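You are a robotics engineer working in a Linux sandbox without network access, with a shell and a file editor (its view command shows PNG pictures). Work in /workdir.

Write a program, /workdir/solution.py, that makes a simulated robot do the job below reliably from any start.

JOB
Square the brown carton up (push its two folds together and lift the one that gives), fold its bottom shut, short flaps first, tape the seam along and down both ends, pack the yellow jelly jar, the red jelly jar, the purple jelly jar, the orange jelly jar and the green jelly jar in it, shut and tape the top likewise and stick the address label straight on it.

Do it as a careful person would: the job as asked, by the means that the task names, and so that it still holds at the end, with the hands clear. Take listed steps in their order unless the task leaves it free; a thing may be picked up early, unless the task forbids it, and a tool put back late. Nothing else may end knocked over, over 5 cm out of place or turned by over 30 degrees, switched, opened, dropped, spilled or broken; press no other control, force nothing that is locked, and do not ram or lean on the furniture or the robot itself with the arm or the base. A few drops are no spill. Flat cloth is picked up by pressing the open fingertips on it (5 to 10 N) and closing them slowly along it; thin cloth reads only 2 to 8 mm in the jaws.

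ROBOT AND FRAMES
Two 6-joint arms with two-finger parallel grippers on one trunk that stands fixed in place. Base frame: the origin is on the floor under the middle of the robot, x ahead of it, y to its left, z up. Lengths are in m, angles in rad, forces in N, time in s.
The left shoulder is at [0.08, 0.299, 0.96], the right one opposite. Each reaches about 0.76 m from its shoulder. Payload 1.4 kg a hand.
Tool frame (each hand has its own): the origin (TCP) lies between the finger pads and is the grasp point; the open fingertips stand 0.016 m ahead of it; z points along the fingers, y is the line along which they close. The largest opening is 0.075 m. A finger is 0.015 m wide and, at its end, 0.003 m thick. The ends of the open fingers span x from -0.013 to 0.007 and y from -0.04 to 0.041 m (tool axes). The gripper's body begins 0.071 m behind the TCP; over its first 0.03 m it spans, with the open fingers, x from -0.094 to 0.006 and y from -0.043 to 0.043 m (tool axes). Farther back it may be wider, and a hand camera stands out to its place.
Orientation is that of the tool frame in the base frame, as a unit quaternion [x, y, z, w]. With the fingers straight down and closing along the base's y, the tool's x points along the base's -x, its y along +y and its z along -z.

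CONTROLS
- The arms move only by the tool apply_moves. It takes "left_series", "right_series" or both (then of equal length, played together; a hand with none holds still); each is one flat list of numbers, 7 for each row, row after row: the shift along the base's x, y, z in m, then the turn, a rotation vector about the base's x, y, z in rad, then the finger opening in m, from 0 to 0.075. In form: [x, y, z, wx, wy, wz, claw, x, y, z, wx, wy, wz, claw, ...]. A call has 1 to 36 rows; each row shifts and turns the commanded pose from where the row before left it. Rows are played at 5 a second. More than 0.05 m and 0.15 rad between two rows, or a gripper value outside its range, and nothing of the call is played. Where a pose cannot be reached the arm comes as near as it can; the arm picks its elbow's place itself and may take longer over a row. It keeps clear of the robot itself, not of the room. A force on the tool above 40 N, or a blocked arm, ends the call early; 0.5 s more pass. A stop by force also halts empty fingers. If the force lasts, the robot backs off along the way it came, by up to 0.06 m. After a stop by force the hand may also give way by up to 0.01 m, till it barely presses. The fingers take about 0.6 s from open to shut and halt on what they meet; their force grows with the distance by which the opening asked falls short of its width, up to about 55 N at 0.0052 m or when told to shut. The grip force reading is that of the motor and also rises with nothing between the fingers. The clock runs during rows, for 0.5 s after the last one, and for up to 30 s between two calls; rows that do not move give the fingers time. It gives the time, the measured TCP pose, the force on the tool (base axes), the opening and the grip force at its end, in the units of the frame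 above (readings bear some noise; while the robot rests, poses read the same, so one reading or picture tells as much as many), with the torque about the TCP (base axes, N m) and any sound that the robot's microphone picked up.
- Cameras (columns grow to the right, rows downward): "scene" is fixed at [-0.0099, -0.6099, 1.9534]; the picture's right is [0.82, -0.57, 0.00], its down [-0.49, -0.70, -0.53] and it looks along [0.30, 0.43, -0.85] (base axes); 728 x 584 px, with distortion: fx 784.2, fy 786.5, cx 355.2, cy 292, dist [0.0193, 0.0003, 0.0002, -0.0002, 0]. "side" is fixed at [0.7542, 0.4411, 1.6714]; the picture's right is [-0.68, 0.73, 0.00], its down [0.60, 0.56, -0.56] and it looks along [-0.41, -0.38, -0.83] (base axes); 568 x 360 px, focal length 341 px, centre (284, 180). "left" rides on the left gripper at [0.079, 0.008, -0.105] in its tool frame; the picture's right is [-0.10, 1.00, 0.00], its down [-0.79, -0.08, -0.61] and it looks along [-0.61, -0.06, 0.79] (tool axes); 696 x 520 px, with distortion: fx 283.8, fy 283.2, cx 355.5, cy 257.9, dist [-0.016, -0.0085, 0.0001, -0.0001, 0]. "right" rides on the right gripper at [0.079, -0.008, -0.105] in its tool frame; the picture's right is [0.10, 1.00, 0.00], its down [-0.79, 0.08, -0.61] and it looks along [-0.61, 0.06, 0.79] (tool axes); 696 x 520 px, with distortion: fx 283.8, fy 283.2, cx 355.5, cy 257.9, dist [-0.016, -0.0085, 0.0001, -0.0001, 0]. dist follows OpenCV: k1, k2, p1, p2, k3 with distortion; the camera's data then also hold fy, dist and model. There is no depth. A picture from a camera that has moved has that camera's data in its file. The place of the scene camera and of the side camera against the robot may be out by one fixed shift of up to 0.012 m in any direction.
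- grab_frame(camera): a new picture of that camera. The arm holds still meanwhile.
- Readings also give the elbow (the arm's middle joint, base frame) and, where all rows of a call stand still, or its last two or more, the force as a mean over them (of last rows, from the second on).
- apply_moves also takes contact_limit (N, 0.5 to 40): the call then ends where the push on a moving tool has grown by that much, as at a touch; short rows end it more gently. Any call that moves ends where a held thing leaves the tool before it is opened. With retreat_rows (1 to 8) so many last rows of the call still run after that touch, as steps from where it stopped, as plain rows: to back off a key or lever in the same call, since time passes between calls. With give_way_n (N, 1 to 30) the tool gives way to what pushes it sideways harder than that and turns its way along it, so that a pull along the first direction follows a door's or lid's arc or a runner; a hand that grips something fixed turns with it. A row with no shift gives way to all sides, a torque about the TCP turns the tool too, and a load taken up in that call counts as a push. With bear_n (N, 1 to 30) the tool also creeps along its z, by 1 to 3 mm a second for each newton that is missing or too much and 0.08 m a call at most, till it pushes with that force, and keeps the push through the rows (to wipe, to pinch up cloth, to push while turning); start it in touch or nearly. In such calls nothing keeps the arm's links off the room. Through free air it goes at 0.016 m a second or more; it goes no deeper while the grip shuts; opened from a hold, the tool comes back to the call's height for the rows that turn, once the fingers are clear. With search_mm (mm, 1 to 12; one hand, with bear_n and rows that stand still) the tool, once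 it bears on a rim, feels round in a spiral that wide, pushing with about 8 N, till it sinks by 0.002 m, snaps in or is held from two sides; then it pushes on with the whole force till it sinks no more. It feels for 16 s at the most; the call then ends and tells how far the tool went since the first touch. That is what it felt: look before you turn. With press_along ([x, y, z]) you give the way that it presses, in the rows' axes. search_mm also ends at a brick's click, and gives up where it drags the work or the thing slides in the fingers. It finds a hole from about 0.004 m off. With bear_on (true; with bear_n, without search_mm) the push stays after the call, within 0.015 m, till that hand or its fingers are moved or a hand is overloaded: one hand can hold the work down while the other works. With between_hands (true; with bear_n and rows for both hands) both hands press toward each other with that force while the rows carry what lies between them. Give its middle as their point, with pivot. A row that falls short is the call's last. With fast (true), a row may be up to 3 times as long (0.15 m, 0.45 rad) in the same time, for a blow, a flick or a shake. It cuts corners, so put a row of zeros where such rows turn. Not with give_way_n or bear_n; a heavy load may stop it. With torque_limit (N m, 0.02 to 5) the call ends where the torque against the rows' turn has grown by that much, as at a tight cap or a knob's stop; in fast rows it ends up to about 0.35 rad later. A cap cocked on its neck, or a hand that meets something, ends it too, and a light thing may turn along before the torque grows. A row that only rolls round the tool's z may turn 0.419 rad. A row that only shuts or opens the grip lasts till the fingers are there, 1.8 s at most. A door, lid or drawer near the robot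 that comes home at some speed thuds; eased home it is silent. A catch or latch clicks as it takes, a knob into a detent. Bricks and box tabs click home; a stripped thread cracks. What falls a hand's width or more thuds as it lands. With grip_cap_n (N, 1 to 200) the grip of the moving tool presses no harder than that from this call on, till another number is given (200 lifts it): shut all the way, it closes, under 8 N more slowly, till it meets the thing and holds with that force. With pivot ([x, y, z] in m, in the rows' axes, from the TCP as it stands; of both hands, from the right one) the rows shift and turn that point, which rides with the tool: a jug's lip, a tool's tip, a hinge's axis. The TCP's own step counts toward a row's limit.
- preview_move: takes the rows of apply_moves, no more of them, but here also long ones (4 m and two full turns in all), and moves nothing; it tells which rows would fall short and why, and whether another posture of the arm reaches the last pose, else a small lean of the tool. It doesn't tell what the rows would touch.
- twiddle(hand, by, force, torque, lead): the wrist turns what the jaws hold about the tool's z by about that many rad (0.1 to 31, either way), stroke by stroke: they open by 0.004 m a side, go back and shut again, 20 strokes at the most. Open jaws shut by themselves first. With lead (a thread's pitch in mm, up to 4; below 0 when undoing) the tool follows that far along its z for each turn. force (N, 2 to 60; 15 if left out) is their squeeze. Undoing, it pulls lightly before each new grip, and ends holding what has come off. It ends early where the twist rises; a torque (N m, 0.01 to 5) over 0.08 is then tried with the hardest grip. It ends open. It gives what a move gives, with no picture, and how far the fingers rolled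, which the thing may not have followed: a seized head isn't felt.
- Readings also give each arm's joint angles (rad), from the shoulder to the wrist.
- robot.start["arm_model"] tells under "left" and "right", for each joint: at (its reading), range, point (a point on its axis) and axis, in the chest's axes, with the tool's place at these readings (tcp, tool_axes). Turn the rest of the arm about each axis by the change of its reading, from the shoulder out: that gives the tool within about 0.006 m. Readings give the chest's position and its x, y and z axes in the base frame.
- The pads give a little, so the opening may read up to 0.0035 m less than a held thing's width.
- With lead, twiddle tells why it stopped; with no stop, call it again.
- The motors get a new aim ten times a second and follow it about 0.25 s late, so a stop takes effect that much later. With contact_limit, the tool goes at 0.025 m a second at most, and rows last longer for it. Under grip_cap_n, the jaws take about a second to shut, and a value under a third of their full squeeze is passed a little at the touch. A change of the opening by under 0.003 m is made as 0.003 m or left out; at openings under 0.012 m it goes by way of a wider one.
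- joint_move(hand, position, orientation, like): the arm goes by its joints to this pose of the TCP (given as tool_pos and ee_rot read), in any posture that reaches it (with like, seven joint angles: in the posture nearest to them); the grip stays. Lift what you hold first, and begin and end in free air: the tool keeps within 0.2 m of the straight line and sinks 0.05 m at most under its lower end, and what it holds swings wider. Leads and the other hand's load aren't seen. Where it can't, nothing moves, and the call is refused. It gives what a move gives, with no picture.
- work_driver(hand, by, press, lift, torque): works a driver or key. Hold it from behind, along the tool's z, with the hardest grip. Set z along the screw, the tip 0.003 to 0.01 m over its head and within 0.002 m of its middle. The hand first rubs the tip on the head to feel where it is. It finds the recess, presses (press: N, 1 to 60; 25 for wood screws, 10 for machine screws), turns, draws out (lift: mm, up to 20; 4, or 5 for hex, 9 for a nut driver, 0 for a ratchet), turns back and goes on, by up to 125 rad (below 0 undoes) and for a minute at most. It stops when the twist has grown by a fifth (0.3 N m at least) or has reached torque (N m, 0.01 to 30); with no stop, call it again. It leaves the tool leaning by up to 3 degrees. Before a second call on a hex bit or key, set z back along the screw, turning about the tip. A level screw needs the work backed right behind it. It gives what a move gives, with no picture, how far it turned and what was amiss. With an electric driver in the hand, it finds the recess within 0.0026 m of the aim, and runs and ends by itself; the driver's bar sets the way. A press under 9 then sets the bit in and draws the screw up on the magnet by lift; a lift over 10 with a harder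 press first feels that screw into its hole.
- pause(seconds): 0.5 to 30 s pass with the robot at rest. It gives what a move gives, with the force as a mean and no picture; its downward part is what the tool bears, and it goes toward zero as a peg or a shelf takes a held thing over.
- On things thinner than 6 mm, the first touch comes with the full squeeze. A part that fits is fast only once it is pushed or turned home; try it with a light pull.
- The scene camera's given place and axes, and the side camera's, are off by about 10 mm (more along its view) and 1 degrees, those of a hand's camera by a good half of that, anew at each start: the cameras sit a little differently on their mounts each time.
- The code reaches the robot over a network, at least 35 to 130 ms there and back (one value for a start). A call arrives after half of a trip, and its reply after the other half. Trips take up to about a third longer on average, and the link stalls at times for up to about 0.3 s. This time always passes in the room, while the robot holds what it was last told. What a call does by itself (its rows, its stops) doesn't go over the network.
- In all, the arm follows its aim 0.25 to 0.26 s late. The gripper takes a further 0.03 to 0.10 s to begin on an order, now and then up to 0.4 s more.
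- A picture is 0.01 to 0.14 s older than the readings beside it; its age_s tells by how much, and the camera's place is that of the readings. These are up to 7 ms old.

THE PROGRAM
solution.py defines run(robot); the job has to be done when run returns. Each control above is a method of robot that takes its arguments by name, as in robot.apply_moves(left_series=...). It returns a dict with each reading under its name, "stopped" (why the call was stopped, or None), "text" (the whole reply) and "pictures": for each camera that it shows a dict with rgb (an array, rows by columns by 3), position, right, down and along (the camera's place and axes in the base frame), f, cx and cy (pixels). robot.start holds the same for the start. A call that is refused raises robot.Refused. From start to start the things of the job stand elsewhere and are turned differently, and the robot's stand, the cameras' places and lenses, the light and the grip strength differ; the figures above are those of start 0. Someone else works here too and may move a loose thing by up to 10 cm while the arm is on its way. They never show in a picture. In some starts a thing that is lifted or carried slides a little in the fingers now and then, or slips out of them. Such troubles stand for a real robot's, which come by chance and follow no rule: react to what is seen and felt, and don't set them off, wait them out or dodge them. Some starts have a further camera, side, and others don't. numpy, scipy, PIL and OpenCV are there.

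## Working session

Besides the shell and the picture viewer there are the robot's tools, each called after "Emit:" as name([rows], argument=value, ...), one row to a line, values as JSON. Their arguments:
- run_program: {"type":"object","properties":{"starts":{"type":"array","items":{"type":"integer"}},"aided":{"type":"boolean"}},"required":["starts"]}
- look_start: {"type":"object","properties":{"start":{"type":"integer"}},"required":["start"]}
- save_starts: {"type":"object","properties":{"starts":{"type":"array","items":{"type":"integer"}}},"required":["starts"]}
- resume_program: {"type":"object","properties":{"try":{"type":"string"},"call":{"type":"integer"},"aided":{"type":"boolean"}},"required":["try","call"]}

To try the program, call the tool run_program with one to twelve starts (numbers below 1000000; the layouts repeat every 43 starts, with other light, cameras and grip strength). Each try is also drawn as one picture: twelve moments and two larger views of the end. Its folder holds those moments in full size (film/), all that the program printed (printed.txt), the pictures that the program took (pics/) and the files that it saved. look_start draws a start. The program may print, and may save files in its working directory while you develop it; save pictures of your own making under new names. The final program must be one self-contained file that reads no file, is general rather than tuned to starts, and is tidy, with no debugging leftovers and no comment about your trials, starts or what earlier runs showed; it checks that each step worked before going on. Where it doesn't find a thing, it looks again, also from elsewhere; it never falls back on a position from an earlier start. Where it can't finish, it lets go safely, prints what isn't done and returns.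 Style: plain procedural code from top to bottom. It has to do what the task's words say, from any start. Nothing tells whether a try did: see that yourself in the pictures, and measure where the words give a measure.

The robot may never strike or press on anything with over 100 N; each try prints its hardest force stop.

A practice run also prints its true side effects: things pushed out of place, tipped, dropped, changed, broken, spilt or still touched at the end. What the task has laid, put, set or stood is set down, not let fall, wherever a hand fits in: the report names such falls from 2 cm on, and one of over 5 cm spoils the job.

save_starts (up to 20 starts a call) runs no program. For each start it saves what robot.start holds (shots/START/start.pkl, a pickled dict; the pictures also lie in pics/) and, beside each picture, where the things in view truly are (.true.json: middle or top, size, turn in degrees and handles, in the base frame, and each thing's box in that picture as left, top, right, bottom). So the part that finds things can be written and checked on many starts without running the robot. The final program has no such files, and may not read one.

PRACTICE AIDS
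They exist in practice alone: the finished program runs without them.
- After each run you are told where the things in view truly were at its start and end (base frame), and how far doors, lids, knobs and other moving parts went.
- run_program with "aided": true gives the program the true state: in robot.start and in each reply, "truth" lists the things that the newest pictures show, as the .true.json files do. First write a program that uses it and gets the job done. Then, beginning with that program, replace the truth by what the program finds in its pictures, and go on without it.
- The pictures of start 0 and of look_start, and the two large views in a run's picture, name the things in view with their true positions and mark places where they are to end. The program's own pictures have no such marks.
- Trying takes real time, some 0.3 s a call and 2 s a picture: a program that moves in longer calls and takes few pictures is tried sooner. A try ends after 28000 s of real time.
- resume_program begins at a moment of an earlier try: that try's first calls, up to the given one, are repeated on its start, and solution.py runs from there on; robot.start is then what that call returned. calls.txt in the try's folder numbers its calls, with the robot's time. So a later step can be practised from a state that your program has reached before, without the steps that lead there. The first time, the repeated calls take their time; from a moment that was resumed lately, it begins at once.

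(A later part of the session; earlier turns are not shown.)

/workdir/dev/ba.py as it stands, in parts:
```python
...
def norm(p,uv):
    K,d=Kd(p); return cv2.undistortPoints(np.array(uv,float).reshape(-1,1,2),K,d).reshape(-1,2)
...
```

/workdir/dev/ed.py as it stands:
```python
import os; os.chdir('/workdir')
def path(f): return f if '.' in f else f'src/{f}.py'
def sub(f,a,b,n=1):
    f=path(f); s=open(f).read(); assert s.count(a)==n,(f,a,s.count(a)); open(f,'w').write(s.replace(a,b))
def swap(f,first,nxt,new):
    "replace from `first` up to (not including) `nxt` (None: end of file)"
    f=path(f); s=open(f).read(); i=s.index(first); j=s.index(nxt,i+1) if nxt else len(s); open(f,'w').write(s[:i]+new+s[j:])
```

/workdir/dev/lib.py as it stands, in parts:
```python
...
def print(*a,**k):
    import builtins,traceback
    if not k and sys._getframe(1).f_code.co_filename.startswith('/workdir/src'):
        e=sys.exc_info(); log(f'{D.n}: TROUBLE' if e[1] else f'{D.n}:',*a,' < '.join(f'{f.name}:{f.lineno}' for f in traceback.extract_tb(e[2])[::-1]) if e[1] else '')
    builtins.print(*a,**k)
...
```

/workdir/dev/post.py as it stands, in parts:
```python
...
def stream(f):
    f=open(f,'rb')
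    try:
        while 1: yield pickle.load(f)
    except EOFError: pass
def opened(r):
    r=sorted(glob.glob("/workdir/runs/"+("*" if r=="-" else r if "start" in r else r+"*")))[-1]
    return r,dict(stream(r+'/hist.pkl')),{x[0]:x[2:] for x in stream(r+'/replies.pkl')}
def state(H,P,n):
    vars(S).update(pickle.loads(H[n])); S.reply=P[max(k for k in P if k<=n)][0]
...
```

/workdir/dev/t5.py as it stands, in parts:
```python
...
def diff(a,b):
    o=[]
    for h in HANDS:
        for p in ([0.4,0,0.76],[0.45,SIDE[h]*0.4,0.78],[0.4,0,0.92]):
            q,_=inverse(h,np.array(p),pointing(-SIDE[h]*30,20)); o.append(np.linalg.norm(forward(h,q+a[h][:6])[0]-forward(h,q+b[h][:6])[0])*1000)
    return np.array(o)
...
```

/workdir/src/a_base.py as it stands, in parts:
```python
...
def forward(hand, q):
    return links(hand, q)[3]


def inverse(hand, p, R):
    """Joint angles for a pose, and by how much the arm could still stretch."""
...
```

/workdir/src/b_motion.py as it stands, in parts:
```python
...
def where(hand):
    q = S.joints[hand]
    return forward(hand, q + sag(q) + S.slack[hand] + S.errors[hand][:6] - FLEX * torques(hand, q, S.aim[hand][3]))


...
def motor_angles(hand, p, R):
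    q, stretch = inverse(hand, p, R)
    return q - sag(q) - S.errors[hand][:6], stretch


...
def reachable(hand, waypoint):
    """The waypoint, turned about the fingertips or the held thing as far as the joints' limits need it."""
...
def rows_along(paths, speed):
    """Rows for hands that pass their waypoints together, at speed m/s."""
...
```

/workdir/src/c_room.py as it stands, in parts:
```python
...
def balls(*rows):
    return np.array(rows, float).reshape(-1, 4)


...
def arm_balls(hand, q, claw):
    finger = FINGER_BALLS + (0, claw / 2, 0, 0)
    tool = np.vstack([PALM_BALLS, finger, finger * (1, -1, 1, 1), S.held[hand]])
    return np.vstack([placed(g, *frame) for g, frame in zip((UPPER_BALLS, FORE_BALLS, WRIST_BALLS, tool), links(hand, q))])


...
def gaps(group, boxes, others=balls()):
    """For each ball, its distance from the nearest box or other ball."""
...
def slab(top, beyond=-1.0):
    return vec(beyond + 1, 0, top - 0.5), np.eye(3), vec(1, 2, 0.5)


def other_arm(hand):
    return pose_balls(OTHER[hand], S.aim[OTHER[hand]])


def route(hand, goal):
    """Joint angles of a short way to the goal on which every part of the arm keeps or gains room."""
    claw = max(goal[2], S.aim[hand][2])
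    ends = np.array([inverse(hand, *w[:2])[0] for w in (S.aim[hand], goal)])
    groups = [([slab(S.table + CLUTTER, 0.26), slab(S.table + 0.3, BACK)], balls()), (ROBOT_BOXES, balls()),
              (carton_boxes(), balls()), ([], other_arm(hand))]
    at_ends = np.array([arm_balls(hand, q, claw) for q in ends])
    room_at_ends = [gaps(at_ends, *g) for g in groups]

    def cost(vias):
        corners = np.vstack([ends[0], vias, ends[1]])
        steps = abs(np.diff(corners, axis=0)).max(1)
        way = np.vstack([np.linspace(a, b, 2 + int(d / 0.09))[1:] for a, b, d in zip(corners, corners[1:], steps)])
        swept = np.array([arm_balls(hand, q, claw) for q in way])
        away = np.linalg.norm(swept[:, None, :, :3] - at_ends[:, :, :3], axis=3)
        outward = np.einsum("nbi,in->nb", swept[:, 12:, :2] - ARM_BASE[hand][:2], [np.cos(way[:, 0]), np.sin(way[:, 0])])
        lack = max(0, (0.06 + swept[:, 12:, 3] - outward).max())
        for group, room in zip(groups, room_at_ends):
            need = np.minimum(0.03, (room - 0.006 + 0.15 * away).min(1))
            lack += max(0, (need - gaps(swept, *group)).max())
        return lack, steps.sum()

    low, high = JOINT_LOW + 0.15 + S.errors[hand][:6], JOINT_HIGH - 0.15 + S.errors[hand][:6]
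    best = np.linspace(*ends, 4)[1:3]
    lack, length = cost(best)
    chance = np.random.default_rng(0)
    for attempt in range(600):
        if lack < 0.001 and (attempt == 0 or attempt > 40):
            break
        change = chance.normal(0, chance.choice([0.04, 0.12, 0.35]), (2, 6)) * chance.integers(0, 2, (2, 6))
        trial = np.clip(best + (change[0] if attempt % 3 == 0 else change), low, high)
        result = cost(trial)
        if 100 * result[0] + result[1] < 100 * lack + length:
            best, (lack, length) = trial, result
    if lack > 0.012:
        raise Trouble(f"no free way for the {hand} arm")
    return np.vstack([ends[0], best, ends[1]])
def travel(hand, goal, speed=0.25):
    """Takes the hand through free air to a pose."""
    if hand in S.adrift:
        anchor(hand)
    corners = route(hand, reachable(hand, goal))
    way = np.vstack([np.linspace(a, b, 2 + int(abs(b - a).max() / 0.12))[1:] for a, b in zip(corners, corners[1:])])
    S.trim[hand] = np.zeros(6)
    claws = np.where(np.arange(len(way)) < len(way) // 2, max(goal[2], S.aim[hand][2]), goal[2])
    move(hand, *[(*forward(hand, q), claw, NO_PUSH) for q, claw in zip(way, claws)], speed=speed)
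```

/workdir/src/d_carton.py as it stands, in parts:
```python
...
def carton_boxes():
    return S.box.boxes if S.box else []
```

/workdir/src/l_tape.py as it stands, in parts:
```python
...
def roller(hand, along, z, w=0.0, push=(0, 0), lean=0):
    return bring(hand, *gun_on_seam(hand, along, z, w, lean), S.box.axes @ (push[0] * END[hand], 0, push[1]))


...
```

```bash
cd /workdir && grep -H -E "^#" runs/125*/log.txt runs/124*/log.txt | cut -c6-260; grep -n -A6 -B3 "out of reach" runs/125_start60/log.txt | cut -c1-200 | head -30
```

```text
125_start1/log.txt:#564 [1002] take_jar R[0.397 -0.581 0.896] e[0 0 0] r0 F[-1 0 0] o0 g43 STOP stopped in row 5 (right hand): the held thing left the tool; the commanded pose
125_start1/log.txt:#565 [1002] ease L[0.281 0.282 1.005] e[0 0 0] r0 F[0 0 0] o75 g0 STOP stopped in row 1 (right hand): the held thing left the tool; the commanded pose
125_start12/log.txt:#808 [1419] settle L[0.39 0.04 0.882] e[-1 3 -4] r1 F[1 1 4] o0 g0 STOP stopped in row 2 (left hand): the force on the tool passed its limit at 42 N (th
125_start12/log.txt:#875 [1534] settle L[0.418 0.055 0.876] e[-1 3 -4] r1 F[-3 2 4] o0 g0 STOP stopped in row 2 (left hand): the force on the tool passed its limit at 40 N (th
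125_start19/log.txt:#196 [324] take_jar L[0.458 0.137 0.899] e[0 0 0] r0 F[0 0 -1] o0 g40 STOP stopped in row 5 (left hand): the held thing left the tool; the commanded pose i
125_start21/log.txt:#437 [778] take_jar R[0.399 -0.388 0.882] e[0 0 0] r0 F[0 0 0] o0 g46 STOP stopped in row 5 (right hand): the held thing left the tool; the commanded pose
125_start21/log.txt:#753 [1309] travel R[0.391 -0.099 0.83 ] e[-7 -2 5] r2 F[-4 -3 3] o40 g0 right hand out of reach,:row 5 (row 5: the arm would meet the robot's body; short by 0.004 m and 0.017 rad)
125_start21/log.txt:#850 [1465] pinch_flap R[0.665 -0.097 0.817] e[0 0 0] r0 F[3 0 0] o40 g0 STOP stopped in row 3 (right hand): the arm was blocked; the commanded pose is now th the right forearm leant on something, up to 19 N:
125_start35/log.txt:#583 [1000] take_jar R[0.428 -0.641 0.84 ] e[-37 -3 12] r139 F[2 -1 0] o70 g0 right hand out of reach,:row 15 (row 15: joint 6 at its end (1 is at the shoulder); short by 0.003 m and 0.14 rad)
125_start35/log.txt:#584 [1001] settle R[0.427 -0.64 0.84 ] e[-37 -3 11] r139 F[2 -1 -1] o70 g0 right hand out of reach,:row 1 (row 1: joint 6 at its end (1 is at the shoulder); short by 0.002 m and 0.14 rad)
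125_start35/log.txt:#585 [1002] settle R[0.427 -0.64 0.84 ] e[-37 -3 11] r139 F[1 -1 0] o70 g0 right hand out of reach,:row 1 (row 1: joint 6 at its end (1 is at the shoulder); short by 0.002 m and 0.122 rad)
125_start35/log.txt:#669 [1151] take_jar R[0.473 -0.615 0.842] e[-4 32 14] r133 F[1 -2 0] o70 g0 right hand out of reach,:row 13 (row 13: joint 6 at its end (1 is at the shoulder); short by 0.003 m and 0.157 rad)
125_start35/log.txt:#670 [1151] settle R[0.473 -0.615 0.842] e[-4 32 14] r133 F[1 -2 1] o70 g0 right hand out of reach,:row 1 (row 1: joint 6 at its end (1 is at the shoulder); short by 0.002 m and 0.14 rad)
125_start35/log.txt:#964 [1655] pinch_flap R[0.638 -0.066 0.824] e[-3 -24 3] r4 F[-16 -12 7] o40 g0 the right forearm leant on something, up to 5 N:
125_start35/log.txt:#965 [1656] settle R[0.642 -0.062 0.823] e[2 -20 1] r4 F[-15 -14 8] o40 g0 the right forearm leant on something, up to 9 N:
125_start35/log.txt:#966 [1657] settle R[0.643 -0.062 0.823] e[2 -20 1] r4 F[-15 -14 6] o40 g0 the right forearm leant on something, up to 9 N:
125_start35/log.txt:#967 [1658] settle R[0.643 -0.062 0.823] e[2 -20 1] r4 F[-16 -15 8] o40 g0 the right forearm leant on something, up to 9 N:
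125_start35/log.txt:#968 [1659] settle R[0.643 -0.062 0.823] e[2 -20 1] r4 F[-15 -16 8] o40 g0 the right forearm leant on something, up to 9 N:
125_start35/log.txt:#969 [1660] settle R[0.643 -0.062 0.823] e[2 -20 1] r4 F[-16 -15 8] o40 g0 the right forearm leant on something, up to 8 N:
125_start35/log.txt:#970 [1661] close R[0.644 -0.062 0.83 ] e[4 -20 8] r4 F[-10 -12 5] o0 g42 the right forearm leant on something, up to 11 N:
125_start38/log.txt:#823 [1442] settle L[0.388 0.043 0.881] e[-1 2 -3] r1 F[-1 4 5] o0 g40 STOP stopped in row 2 (left hand): the force on the tool passed its limit at 40 N (th
125_start38/log.txt:#917 [1596] shut_near_fl R[0.411 -0.063 0.891] e[0 0 0] r0 F[-1 -2 0] o0 g40 STOP stopped in row 6 (left hand): the force on the tool passed its limit at 40 N (th
125_start5/log.txt:#734 [1300] travel R[0.415 -0.077 0.825] e[-4 -4 3] r1 F[-1 0 2] o40 g0 right hand out of reach,:row 4 (row 4: the arm would meet the robot's body; short by 0.005 m and 0.017 rad)
125_start5/log.txt:#800 [1404] pinch_flap R[0.632 0.029 0.821] e[0 0 0] r0 F[2 1 -2] o40 g0 STOP stopped in row 4 (right hand): the arm was blocked; the commanded pose is now th the right forearm leant on something, up to 10 N:
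125_start60/log.txt:#316 [599] travel R[0.239 -0.181 0.915] e[-93 -62 36] r66 F[2 -1 2] o75 g0 right hand out of reach,:row 6 (row 6: the arm would meet the robot's body; short by 0.009 m and 0.105 rad)
125_start60/log.txt:#322 [606] settle L[0.481 0.156 0.846] e[-1 -1 -2] r1 F[-1 -1 -1] o36 g0 R[0.241 -0.162 0.894] e[-99 -61 44] r65 F[1 0 0] o0 g43 right hand out of reach,:row 1 (row 1: the arm would meet the robot's body; short by 0.004 m and 0.017 rad
125_start60/log.txt:#328 [617] together L[0.441 0.119 0.931] e[15 -8 111] r59 F[0 0 -2] o36 g0 R[0.286 -0.132 0.985] e[-141 -5 165] r48 F[-5 1 -1] o0 g43 right hand out of reach,:row 14 (row 14: joint 4 at its end (1 is at the shoulder); short by 0.006 m 
125_start60/log.txt:#329 [618] together L[0.439 0.143 0.921] e[13 -24 18] r56 F[0 -1 0] o36 g0 R[0.292 -0.16 0.971] e[-135 7 69] r46 F[0 0 0] o0 g43 right hand out of reach,:row 4 (row 4: joint 4 at its end (1 is at the shoulder); short by 0.005 m and 0.0
125_start60/log.txt:#330 [622] travel L[0.329 0.201 0.993] e[49 -79 -8] r41 F[-1 0 -1] o75 g0 left hand out of reach, :row 14 (row 14: joint 4 at its end (1 is at the shoulder); short by 0.011 m and 0.122 rad)
124_start0/log.txt:#302 [551] travel L[0.367 -0.033 1.016] e[0 0 0] r0 F[1 0 -4] o22 g55 STOP stopped in row 26 (left hand): the arm was blocked; the commanded pose is now th
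124_start0/log.txt:#303 [553] ease L[0.37 -0.037 1.01 ] e[0 0 0] r0 F[0 -1 -4] o22 g55 STOP stopped in row 2 (left hand): the arm was blocked; the commanded pose is now the
124_start1/log.txt:#380 [727] hand_over L[0.369 -0.038 1.044] e[0 0 0] r0 F[-1 1 -3] o22 g56 R[0.412 -0.031 1.053] e[0 0 0] r0 F[0 0 0] o60 g2 STOP stopped in row 5 (left hand): the arm was blocked; the commanded pose is now the
124_start1/log.txt:#381 [729] ease L[0.369 -0.04 1.036] e[0 0 0] r0 F[1 0 0] o22 g56 STOP stopped in row 2 (left hand): the arm was blocked; the commanded pose is now the
124_start1/log.txt:#387 [740] travel L[0.363 -0.036 1.012] e[0 0 0] r0 F[-1 0 -5] o22 g56 STOP stopped in row 3 (left hand): the arm was blocked; the commanded pose is now the
124_start1/log.txt:#414 [787] ease L[0.366 -0.038 1.002] e[0 0 0] r0 F[0 0 -2] o22 g56 STOP stopped in row 2 (left hand): the arm was blocked; the commanded pose is now the
124_start1/log.txt:#420 [794] travel L[0.365 -0.033 1.013] e[0 0 0] r0 F[0 0 -3] o22 g56 STOP stopped in row 3 (left hand): the arm was blocked; the commanded pose is now the
124_start1/log.txt:#448 [846] back_off L[0.372 -0.04 1.079] e[0 0 0] r0 F[0 0 -4] o22 g56 STOP stopped in row 5 (left hand): the arm was blocked; the commanded pose is now the
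124_start1/log.txt:#454 [854] travel L[0.366 -0.033 1.016] e[0 0 0] r0 F[1 0 -3] o22 g56 STOP stopped in row 6 (left hand): the arm was blocked; the commanded pose is now the
124_start1/log.txt:#481 [903] ease L[0.37 -0.037 1.01 ] e[0 0 0] r0 F[0 0 -3] o22 g57 STOP stopped in row 2 (left hand): the arm was blocked; the commanded pose is now the
124_start1/log.txt:#487 [910] travel L[0.367 -0.033 1.013] e[0 0 0] r0 F[1 -1 -4] o22 g56 STOP stopped in row 3 (left hand): the arm was blocked; the commanded pose is now the
124_start1/log.txt:#514 [963] ease L[0.371 -0.037 1.005] e[0 0 0] r0 F[0 1 -4] o22 g56 STOP stopped in row 2 (left hand): the arm was blocked; the commanded pose is now the
124_start1/log.txt:#520 [971] travel L[0.368 -0.033 1.015] e[0 0 0] r0 F[0 0 -3] o22 g56 STOP stopped in row 3 (left hand): the arm was blocked; the commanded pose is now the
124_start19/log.txt:#462 [846] travel L[0.366 -0.032 1.015] e[0 0 0] r0 F[0 1 -4] o22 g52 STOP stopped in row 30 (left hand): the arm was blocked; the commanded pose is now th
124_start19/log.txt:#463 [847] ease L[0.368 -0.036 1.005] e[0 0 0] r0 F[-1 0 -4] o22 g52 STOP stopped in row 2 (left hand): the arm was blocked; the commanded pose is now the
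124_start19/log.txt:#469 [854] travel L[0.367 -0.034 1.013] e[0 0 0] r0 F[0 1 -4] o22 g52 STOP stopped in row 3 (left hand): the arm was blocked; the commanded pose is now the
124_start19/log.txt:#475 [868] travel L[0.363 -0.032 1.005] e[0 0 0] r0 F[0 1 -3] o22 g52 STOP stopped in row 3 (left hand): the arm was blocked; the commanded pose is now the
124_start19/log.txt:#476 [869] ease L[0.366 -0.036 0.996] e[0 0 0] r0 F[-1 -1 -2] o22 g51 STOP stopped in row 2 (left hand): the arm was blocked; the commanded pose is now the
124_start19/log.txt:#482 [876] travel L[0.364 -0.031 1.008] e[0 0 0] r0 F[0 1 -3] o22 g52 STOP stopped in row 3 (left hand): the arm was blocked; the commanded pose is now the
124_start19/log.txt:#488 [891] travel L[0.364 -0.032 1.007] e[0 0 0] r0 F[0 0 -3] o22 g52 STOP stopped in row 3 (left hand): the arm was blocked; the commanded pose is now the
124_start19/log.txt:#489 [892] ease L[0.365 -0.035 0.995] e[0 0 0] r0 F[1 0 -3] o22 g52 STOP stopped in row 2 (left hand): the arm was blocked; the commanded pose is now the
124_start19/log.txt:#495 [899] travel L[0.364 -0.033 1.008] e[0 0 0] r0 F[1 0 -4] o22 g52 STOP stopped in row 3 (left hand): the arm was blocked; the commanded pose is now the
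124_start19/log.txt:#582 [1080] travel L[0.367 -0.033 1.015] e[0 0 0] r0 F[0 0 -3] o22 g52 STOP stopped in row 30 (left hand): the arm was blocked; the commanded pose is now th
124_start19/log.txt:#583 [1082] ease L[0.371 -0.038 1.009] e[0 0 0] r0 F[0 0 -4] o22 g52 STOP stopped in row 2 (left hand): the arm was blocked; the commanded pose is now the
124_start23/log.txt:#302 [626] travel L[0.37 -0.031 1.015] e[0 0 0] r0 F[0 0 -4] o22 g52 STOP stopped in row 20 (left hand): the arm was blocked; the commanded pose is now th
124_start23/log.txt:#335 [676] travel L[0.367 -0.032 1.015] e[0 0 0] r0 F[0 0 -4] o22 g52 STOP stopped in row 6 (left hand): the arm was blocked; the commanded pose is now the
124_start23/log.txt:#368 [730] travel L[0.368 -0.033 1.012] e[0 0 0] r0 F[0 0 -4] o22 g52 STOP stopped in row 6 (left hand): the arm was blocked; the commanded pose is now the
124_start23/log.txt:#401 [786] travel L[0.367 -0.033 1.013] e[0 0 0] r0 F[-1 0 -4] o22 g52 STOP stopped in row 6 (left hand): the arm was blocked; the commanded pose is now the
124_start23/log.txt:#428 [835] ease L[0.371 -0.037 1.005] e[0 0 0] r0 F[0 -1 -2] o22 g52 STOP stopped in row 2 (left hand): the arm was blocked; the commanded pose is now the
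124_start3/log.txt:#180 [342] back_off R[0.399 -0.107 1.013] e[0 0 0] r0 F[0 0 -3] o18 g0 STOP stopped in row 5 (right hand): the held thing left the tool; the commanded pose
124_start35/log.txt:#597 [1032] take_gun R[0.523 -0.502 0.88 ] e[0 0 0] r0 F[1 0 0] o0 g42 STOP stopped in row 5 (right hand): the held thing left the tool; the commanded pose
124_start5/log.txt:#338 [638] back_off R[0.374 -0.104 0.992] e[0 0 0] r0 F[-1 0 -2] o30 g0 STOP stopped in row 4 (right hand): the held thing left the tool; the commanded pose
124_start8/log.txt:#314 [601] back_off R[0.377 -0.107 0.986] e[0 0 0] r0 F[0 0 -3] o31 g0 STOP stopped in row 3 (right hand): the held thing left the tool; the commanded pose
64-314: tape left [nan nan nan nan nan nan nan nan]
65-314: tape right [nan nan nan nan nan nan nan nan]
66-314: STEP 3 turning the carton over 586 1703
67:#316 [599] travel R[0.239 -0.181 0.915] e[-93 -62 36] r66 F[2 -1 2] o75 g0 right hand out of reach,:row 6 (row 6: the arm would meet the robot's body; short by 0.009 m and 0.105 rad)
68-320: see 0.61 (0.422,0.022) t0 y-119 s88 [90 90 84 90] | err[0 -2 0] y0.2 s-0 t90 bb90 fb90 lb90 rb90 rw88
69:#322 [606] settle L[0.481 0.156 0.846] e[-1 -1 -2] r1 F[-1 -1 -1] o36 g0 R[0.241 -0.162 0.894] e[-99 -61 44] r65 F[1 0 0] o0 g43 right hand out of reach,:row 1 (row 1: the arm would meet the robot'
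70:#328 [617] together L[0.441 0.119 0.931] e[15 -8 111] r59 F[0 0 -2] o36 g0 R[0.286 -0.132 0.985] e[-141 -5 165] r48 F[-5 1 -1] o0 g43 right hand out of reach,:row 14 (row 14: joint 4 at its end (1 
71:#329 [618] together L[0.439 0.143 0.921] e[13 -24 18] r56 F[0 -1 0] o36 g0 R[0.292 -0.16 0.971] e[-135 7 69] r46 F[0 0 0] o0 g43 right hand out of reach,:row 4 (row 4: joint 4 at its end (1 is at t
72:#330 [622] travel L[0.329 0.201 0.993] e[49 -79 -8] r41 F[-1 0 -1] o75 g0 left hand out of reach, :row 14 (row 14: joint 4 at its end (1 is at the shoulder); short by 0.011 m and 0.122 rad)
73-336: see 0.26 (0.369,0.010) t1 y-97 s90 [0 0 0 0] | err[27 30 -85] y18.0 s-2 t90 bb90 fb90 lb90 rb90 rw88
74-339: see 0.28 (0.367,0.006) t2 y-97 s90 [0 0 0 0] | err[31 30 -84] y17.4 s-2 t90 bb90 fb90 lb90 rb90 rw88
75-339: see 0.44 (0.403,-0.008) t-0 y-116 s90 [0 0 0 0] | err[ 2 1 -73] y-0.7 s2 t90 bb90 fb90 lb90 rb90 rw88
76-339: see 0.58 (0.403,-0.009) t0 y-115 s90 [90 90 90 90] | err[3 1 0] y-0.5 s2 t90 bb90 fb90 lb90 rb90 rw88
77-340: STEP 4 packing the yellow jar 658 1853
78-345: yellow 0.66 0.47
```

```bash
cd /workdir && cat dev/retrack.py; grep -n "TROUBLE" runs/125_start29/log.txt | cut -c1-220
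```

```text
"retrack.py RUN call flapspread : repeat a carton fit offline"
import sys; sys.path.insert(0,'/workdir/dev')
from post import *
import lib
def views_of(r,n):
    files,box,spread,b,tr,t2m=pickle.load(open(f'{r}/my/{n:03d}_track.pkl','rb')); V=[]
    for f in files:
        f=r+'/my/'+os.path.basename(f); v=pickle.load(open(f+'.pkl','rb')); v['rgb']=np.array(Image.open(f+'.png')); V.append(v)
    return revive(V),box,spread,b,tr
def draw(V,outs,name='/workdir/v/m.png',scale=0.7):
    ims=[]
    for v in V:
        im=v['rgb'].copy()
        for o,c in zip(outs,((0,255,0),(255,0,255))):
            k,px,_,_=across_edges(v,o,2)
            for p in px: cv2.circle(im,tuple(int(x) for x in p),2,c,-1)
        ims.append(cv2.resize(im[:520],None,fx=scale,fy=scale))
    Image.fromarray(np.hstack(ims)).save(name)
def load(r,ns):
    V=[]
    for n in ns:
        f=glob.glob(f'{r}/my/{n:03d}_*.png')[0][:-4]; v=pickle.load(open(f+'.pkl','rb')); v['rgb']=np.array(Image.open(f+'.png')); V.append(v)
    return revive(V)
def zoom(v,outs,at,half=60,k=5):
    c=project(v,at)[0].astype(int); l,t=np.maximum(c-half,0); im=cv2.resize(v['rgb'][t:t+2*half,l:l+2*half],None,fx=k,fy=k,interpolation=cv2.INTER_CUBIC)
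    for o,col in zip(outs,((0,255,0),(255,0,255),(0,255,255))):
        for p in across_edges(v,o,2)[1]: cv2.circle(im,tuple(int(x) for x in (p-(l,t)+0.5)*k),2,col,-1)
    return im
if __name__=='__main__':
    r,H,P=opened(sys.argv[1]); n=int(sys.argv[2]); state(H,P,n); V,box,spread,b,tr=views_of(r,n); S.reply['truth']=tr
    t=time.time(); b,sc=lib._follow(V,box,*spread[:3],eval(sys.argv[3])); print(round(sc,2),b.flaps.round(),terr(b),tsum(),round(time.time()-t,1))
    for k in range(2): print(k,[round(agreement(V,carton_outline(remade(b,np.where(np.arange(9)==5+k,a,numbers(b))))),3) for a in range(0,111,8)])
    draw(V,[carton_outline(b)])
47:270: TROUBLE shut and tape: no free way for the right arm route:91 < travel:99 < hover:134 < tape_right_half:176 < shut_and_tape:97 < persist:46
86:423: TROUBLE shut and tape: the tape does not cover the seam shut_and_tape:110 < persist:46
94:474: TROUBLE shut and tape: no free way for the right arm route:91 < travel:99 < hover:134 < tape_right_half:176 < shut_and_tape:97 < persist:46
101:529: TROUBLE shut and tape: a flap was missed pinch_flap:100 < hold_far_flap:112 < draw_into_place:123 < fold_shut:78 < shut_and_tape:96 < persist:46
107:578: TROUBLE shut and tape: a flap was missed pinch_flap:100 < hold_far_flap:112 < draw_into_place:123 < fold_shut:78 < shut_and_tape:96 < persist:46
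```

```bash
cd /workdir && cat dev/post.py | head -30; cat > /tmp/r29.py <<'E'
import sys; sys.path.insert(0,'/workdir/dev')
from retrack import *
import lib
r,H,P=opened('125_start29')
for n in (270,474):
    k=max(x for x in H if x<=n); state(H,P,k)
    hand=RIGHT; goal=reachable(hand,roller(hand,0.16,0.0))
    ends=np.array([inverse(hand,*w[:2])[0] for w in (S.aim[hand],goal)]); print(n,k,np.degrees(ends).round(), S.aim[hand][0], goal[0])
    groups=[([slab(S.table+CLUTTER,0.26),slab(S.table+0.3,BACK)],balls()),(ROBOT_BOXES,balls()),(carton_boxes(),balls()),([],other_arm(hand))]
    for s in np.linspace(0,1,11):
        q=ends[0]+s*(ends[1]-ends[0]); b=arm_balls(hand,q,0.0)
        outward=(b[12:,:2]-ARM_BASE[hand][:2])@[np.cos(q[0]),np.sin(q[0])]
        print(round(s,1),[(round(gaps(b,*g).min()*1000),int(gaps(b,*g).argmin())) for g in groups],round((0.06+b[12:,3]-outward).max()*1000),len(b))
    try: print(np.degrees(route(hand,goal)).round())
    except Trouble as e: print(e)
E
python3 /tmp/r29.py
```

```text
"post.py RUN(e.g. 105_start17 or - for newest) from to : tips in the carton's frame (mm), miss from aim, forces, truth per call"
import sys; sys.path.insert(0,'/workdir/dev')
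from lib import *
def stream(f):
    f=open(f,'rb')
    try:
        while 1: yield pickle.load(f)
    except EOFError: pass
def opened(r):
    r=sorted(glob.glob("/workdir/runs/"+("*" if r=="-" else r if "start" in r else r+"*")))[-1]
    return r,dict(stream(r+'/hist.pkl')),{x[0]:x[2:] for x in stream(r+'/replies.pkl')}
def state(H,P,n):
    vars(S).update(pickle.loads(H[n])); S.reply=P[max(k for k in P if k<=n)][0]
if __name__=='__main__':
    r,H,P=opened(sys.argv[1]); last={}
    for n in range(int(sys.argv[2]),int(sys.argv[3])+1):
        if n not in P or n not in H: continue
        state(H,P,n); o=f"{n} {P[n][1] if len(P[n])>1 else ''} "; b=ground(S.box) if S.box.stance == LYING and not os.environ.get('B') else S.box
        for h in HANDS:
            p,R=where(h); t=tip_in(b,h); a=(S.aim[h][0]+S.aim[h][1]@TIP-b.middle)@b.axes
            if h not in last or np.linalg.norm(p-last[h])>0.0007: o+=f"{h[0].upper()}{(t*1e3).round().astype(int)} e{((t-a)*1e3).round().astype(int)} r{np.degrees(np.linalg.norm(rotvec(R@S.aim[h][1].T))):.0f} F{(force(h)@b.axes).round().astype(int)} o{opening(h)*1e3:.0f} "
            last[h]=p
        print(' '.join((o+'| '+terr(S.box)+' '+tsum()+(' STOP' if S.reply['stopped'] else '')+' '+str(S.reply.get('heard',''))).split()).replace('[ ','['))
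270 270 [[ -24.   38.   85.   27.    7.  -11.]
 [  56.  -57.  147.   48.  -53. -107.]] [ 0.525 -0.496  0.854] [ 0.274 -0.266  1.067]
0.0 [(-40, 49), (126, 0), (269, 0), (317, 2)] -291 61
0.1 [(-33, 49), (134, 0), (262, 13), (288, 8)] -266 61
0.2 [(-10, 48), (140, 0), (216, 13), (232, 8)] -237 61
0.3 [(23, 48), (136, 0), (156, 57), (193, 8)] -204 61
0.4 [(68, 48), (132, 3), (104, 56), (153, 11)] -170 61
0.5 [(111, 49), (132, 5), (64, 56), (125, 11)] -134 61
0.6 [(108, 49), (121, 6), (36, 49), (103, 49)] -98 61
0.7 [(100, 49), (93, 8), (-3, 49), (72, 47)] -64 61
0.8 [(89, 49), (73, 8), (6, 49), (69, 47)] -34 61
0.9 [(75, 49), (62, 21), (14, 47), (98, 47)] -7 61
1.0 [(59, 49), (46, 11), (33, 48), (133, 47)] 14 61
no free way for the right arm
474 474 [[ -25.   39.   84.   27.    8.  -13.]
 [  56.  -58.  147.   48.  -52. -108.]] [ 0.524 -0.506  0.854] [ 0.273 -0.265  1.067]
0.0 [(-39, 49), (125, 0), (270, 0), (319, 2)] -295 61
0.1 [(-33, 49), (134, 0), (267, 0), (295, 8)] -270 61
0.2 [(-11, 48), (140, 0), (224, 57), (238, 8)] -241 61
0.3 [(21, 48), (136, 0), (163, 57), (197, 8)] -208 61
0.4 [(67, 48), (132, 3), (110, 56), (158, 11)] -173 61
0.5 [(114, 49), (133, 5), (68, 56), (129, 11)] -137 61
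0.6 [(111, 49), (122, 6), (40, 49), (101, 49)] -100 61
0.7 [(102, 49), (93, 8), (-1, 49), (70, 47)] -66 61
0.8 [(90, 49), (74, 8), (7, 49), (68, 47)] -34 61
0.9 [(75, 49), (64, 21), (18, 48), (99, 47)] -7 61
1.0 [(59, 49), (47, 11), (33, 48), (131, 47)] 14 61
no free way for the right arm
```

```bash
cd /workdir && cat > /tmp/r60.py <<'E'
import sys; sys.path.insert(0,'/workdir/dev')
from retrack import *
import lib
for name,n in (('125_start60',316),('125_start21',753),('125_start5',734)):
    r,H,P=opened(name); hand=RIGHT
    state(H,P,n); goal=S.aim[hand]; qn=S.joints[hand].copy(); print(name,'stuck',np.degrees(qn).round(), [ (k,str(v)[:600]) for k,v in P[n][0].items() if 'reach' in k])
    b=arm_balls(hand,qn,0.075); g=gaps(b,ROBOT_BOXES); print(' gaps',[(int(i),round(g[i]*1000),b[i].round(3).tolist()) for i in np.argsort(g)[:3]])
    state(H,P,n-1)
    c=route(hand,goal); print(np.degrees(c).round())
    way=np.vstack([np.linspace(a,b,2+int(abs(b-a).max()/0.12))[1:] for a,b in zip(c,c[1:])])
    rows=rows_along({hand:[(*forward(hand,q),0.075,NO_PUSH) for q in way]},0.25)[hand]
    for i,w in enumerate(rows[:16]):
        q=motor_angles(hand,*w[:2])[0]; b=arm_balls(hand,q,w[2]); g=gaps(b,ROBOT_BOXES); k=g.argmin()
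        outward=(b[12:,:2]-ARM_BASE[hand][:2])@[np.cos(q[0]),np.sin(q[0])]
        print(i+1,np.degrees(q).round(),int(k),round(g[k]*1000),b[k].round(3), 'hand',round(g[8:].min()*1000),8+int(g[8:].argmin()),'out',round((outward-b[12:,3]).min()*1000))
E
python3 /tmp/r60.py
```

```text
125_start60 stuck [ 14. -20. 138.  48.  25.  -9.] [('right hand out of reach, approached as far as the arm can', "row 6 (row 6: the arm would meet the robot's body; short by 0.009 m and 0.105 rad)")]
 gaps [(26, 75, [0.205, -0.156, 0.919, 0.006]), (27, 81, [0.201, -0.16, 0.934, 0.008]), (36, 90, [0.242, -0.219, 0.889, 0.006])]
[[  1. -19. 115.  67.  15. -42.]
 [ 16. -19. 138.  44.  27. -12.]
 [ 19. -53. 166.   0.  16. -11.]
 [ 49.  12. 173. -81. -36.  17.]]
1 [  2. -19. 120.  68.  16. -32.] 0 135 [ 0.051 -0.3    1.045  0.045] hand 136 26 out 78
2 [  5. -19. 124.  63.  19. -27.] 26 121 [ 0.229 -0.212  0.959  0.006] hand 121 26 out 72
3 [  8. -19. 129.  59.  21. -21.] 26 105 [ 0.222 -0.192  0.945  0.006] hand 105 26 out 66
4 [ 11. -19. 134.  54.  24. -15.] 26 89 [ 0.213 -0.173  0.931  0.006] hand 89 26 out 59
5 [ 14. -19. 138.  50.  26.  -9.] 26 71 [ 0.201 -0.155  0.918  0.006] hand 71 26 out 52
6 [ 14. -24. 142.  43.  24.  -9.] 26 74 [ 0.21  -0.155  0.912  0.006] hand 74 26 out 52
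7 [ 15. -29. 146.  37.  23.  -9.] 25 71 [ 0.143 -0.284  0.955  0.024] hand 71 25 out 54
8 [ 15. -33. 150.  30.  21.  -9.] 25 59 [ 0.147 -0.284  0.943  0.024] hand 59 25 out 58
9 [ 16. -38. 154.  24.  19.  -8.] 25 47 [ 0.153 -0.283  0.931  0.024] hand 47 25 out 63
10 [ 16. -43. 158.  18.  18.  -8.] 25 37 [ 0.16  -0.282  0.921  0.024] hand 37 25 out 70
11 [ 17. -48. 162.  11.  16.  -8.] 24 29 [ 0.156 -0.264  0.913  0.024] hand 29 24 out 78
12 [ 17. -53. 166.   5.  14.  -8.] 24 23 [ 0.164 -0.262  0.905  0.024] hand 23 24 out 72
13 [ 20. -47. 166.  -2.  10.  -6.] 24 22 [ 0.174 -0.252  0.899  0.024] hand 22 24 out 82
14 [ 22. -42. 167.  -8.   6.  -3.] 24 22 [ 0.182 -0.241  0.892  0.024] hand 22 24 out 92
15 [ 25. -37. 167. -15.   1.  -1.] 24 23 [ 0.189 -0.23   0.885  0.024] hand 23 24 out 101
16 [ 27. -31. 168. -22.  -3.   2.] 24 24 [ 0.195 -0.219  0.877  0.024] hand 24 24 out 109
125_start21 stuck [ 53.  42. 151. -84. -36. -87.] [('right hand out of reach, approached as far as the arm can', "row 5 (row 5: the arm would meet the robot's body; short by 0.004 m and 0.017 rad)")]
 gaps [(8, 8, [0.17, -0.13, 0.903, 0.04]), (9, 22, [0.194, -0.149, 0.903, 0.04]), (21, 26, [0.207, -0.089, 0.884, 0.036])]
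[[ 59.  32. 165. -84. -40. -80.]
 [ 53.  35. 158. -78. -39. -77.]
 [ 52.  41. 151. -78. -38. -84.]
 [ 51.  46. 149. -84. -37. -88.]]
1 [ 57.  33. 161. -83. -38. -80.] 21 16 [ 0.169 -0.113  0.908  0.036] hand 16 21 out 162
2 [ 54.  35. 158. -80. -38. -79.] 21 20 [ 0.187 -0.108  0.902  0.036] hand 20 21 out 176
3 [ 53.  37. 154. -80. -37. -82.] 8 19 [ 0.161 -0.139  0.918  0.04 ] hand 19 8 out 194
4 [ 53.  40. 150. -80. -36. -85.] 8 14 [ 0.17  -0.128  0.91   0.04 ] hand 14 8 out 212
5 [ 52.  45. 149. -86. -35. -90.] 8 3 [ 0.175 -0.129  0.895  0.04 ] hand 3 8 out 220
125_start5 stuck [ 53.  47. 142. -84. -39. -95.] [('right hand out of reach, approached as far as the arm can', "row 4 (row 4: the arm would meet the robot's body; short by 0.005 m and 0.017 rad)")]
 gaps [(8, 7, [0.189, -0.106, 0.887, 0.04]), (9, 28, [0.212, -0.124, 0.887, 0.04]), (21, 40, [0.226, -0.062, 0.871, 0.036])]
[[ 57.  36. 158. -83. -40. -84.]
 [ 55.  41. 150. -76. -42. -89.]
 [ 51.  45. 145. -77. -40. -91.]
 [ 51.  50. 141. -83. -39. -91.]]
1 [ 58.  38. 154. -83. -42. -90.] 21 15 [ 0.183 -0.082  0.898  0.036] hand 15 21 out 192
2 [ 57.  40. 149. -79. -43. -93.] 8 13 [ 0.162 -0.117  0.911  0.04 ] hand 13 8 out 208
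3 [ 53.  45. 144. -80. -41. -95.] 8 11 [ 0.185 -0.111  0.897  0.04 ] hand 11 8 out 231
4 [ 53.  49. 141. -86. -40. -95.] 8 6 [ 0.191 -0.102  0.88   0.04 ] hand 6 8 out 246
```

```bash
cd /workdir && python3 - <<'E'
import sys; sys.path.insert(0,'dev')
from ed import *
swap('c_room','def route(hand, goal):','    low, high = JOINT_LOW','''def route(hand, goal):
    """Joint angles of a short way to the goal on which every part of the arm keeps or gains room."""
    def sweep(way):
        """The arm's balls along a way, and their room from the arm's own base and from each group of obstacles."""
        swept = np.array([arm_balls(hand, q, claw) for q in way])
        ahead = np.einsum("nbi,in->nb", swept[..., :2] - ARM_BASE[hand][:2], [np.cos(way[:, 0]), np.sin(way[:, 0])])
        from_base = np.where(np.arange(swept.shape[1]) < 12, 1, ahead - swept[..., 3] - 0.052)
        return swept[..., :3], np.array([from_base, *(gaps(swept, *group) for group in groups)])

    def cost(vias):
        corners = np.vstack([ends[0], vias, ends[1]])
        swept, room = sweep(steps_between(corners, 0.09))
        away = np.linalg.norm(swept[:, None] - at_ends, axis=3)
        need = np.minimum(0.03, (room_at_ends[:, None] - 0.006 + 0.15 * away).min(2))
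        return np.maximum(need - room, 0).max((1, 2)).sum(), abs(np.diff(corners, axis=0)).max(1).sum()

    claw = max(goal[2], S.aim[hand][2])
    ends = np.array([inverse(hand, *w[:2])[0] for w in (S.aim[hand], goal)])
    groups = [([slab(S.table + CLUTTER, 0.26), slab(S.table + 0.3, BACK)], balls()), (ROBOT_BOXES, balls()),
              (carton_boxes(), balls()), ([], other_arm(hand))]
    at_ends, room_at_ends = sweep(ends)
''')
sub('c_room','def route(hand, goal):','''def steps_between(corners, step):
    return np.vstack([np.linspace(a, b, 2 + int(abs(b - a).max() / step))[1:] for a, b in zip(corners, corners[1:])])


def route(hand, goal):''')
sub('c_room','''    chance = np.random.default_rng(0)
    for attempt in range(600):
        if lack < 0.001 and (attempt == 0 or attempt > 40):
''','''    chance = np.random.default_rng(int(S.reply["time_s"]))
    for attempt in range(1500):
        if (attempt == 0 or attempt > 40) and lack < (0.001 if attempt < 500 else 0.008):
''')
sub('c_room','''    corners = route(hand, reachable(hand, goal))
    way = np.vstack([np.linspace(a, b, 2 + int(abs(b - a).max() / 0.12))[1:] for a, b in zip(corners, corners[1:])])
''','''    way = steps_between(route(hand, reachable(hand, goal)), 0.12)
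''')
E
cat > dev/routes.py <<'E'
"routes.py RUN part: replays all travels of a run with the present planner"
import sys; sys.path.insert(0,'/workdir/dev')
from post import *
import lib
R=sorted(glob.glob(f'/workdir/runs/{sys.argv[1]}_*'))[int(sys.argv[2])::int(sys.argv[3])]
for r in R:
    H=dict(stream(r+'/hist.pkl')); P={x[0]:x[2:] for x in stream(r+'/replies.pkl')}; T=[];bad=[];last=0
    for n in sorted(P):
        if P[n][1]!='travel' or n not in H: last=n; continue
        first=max(k for k in H if k<n and (k==0 or k<=n-1))
        # the call may have been split into chunks: go back to the first one
        while first-1 in H and first not in P and pickle.loads(H[first])['swaying'] and first>last: first-=1
        state(H,P,n); aims=dict(S.aim); state(H,P,first)
        hs=[h for h in HANDS if np.linalg.norm(aims[h][0]-S.aim[h][0])>1e-6]; last=n
        if len(hs)!=1: continue
        t=time.time()
        try: c=route(hs[0],aims[hs[0]]); T.append((time.time()-t,n,abs(np.diff(c,axis=0)).max(1).sum()-abs(c[-1]-c[0]).max()))
        except Trouble: bad.append((n,hs[0]))
    T=np.array(T); print(os.path.basename(r),len(T),'time',round(T[:,0].sum()),'slow',[(int(n),round(t,1)) for t,n,_ in T if t>2.5],'detour',round(T[:,2].sum(),1),'bad',bad,flush=True)
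E
(python3 dev/routes.py 125 0 2 > /tmp/ra.txt 2>&1 &) ; python3 dev/routes.py 125 1 2; sleep 20; cat /tmp/ra.txt
```

```text
125_start1 100 time 21 slow [(148, np.float64(3.0)), (866, np.float64(3.0))] detour 4.4 bad []
125_start19 61 time 4 slow [] detour 2.0 bad []
125_start29 61 time 6 slow [] detour 2.1 bad []
125_start35 108 time 22 slow [(877, np.float64(4.5))] detour 4.5 bad []
125_start5 86 time 16 slow [(243, np.float64(2.9))] detour 6.2 bad []
125_start8 132 time 16 slow [] detour 7.2 bad []
125_start0 89 time 21 slow [(349, np.float64(5.3))] detour 5.1 bad []
125_start12 106 time 16 slow [] detour 5.3 bad []
125_start21 94 time 22 slow [(742, np.float64(6.2))] detour 5.0 bad []
125_start3 92 time 11 slow [] detour 3.0 bad []
125_start38 105 time 14 slow [] detour 3.3 bad []
125_start60 62 time 7 slow [] detour 3.0 bad []
```

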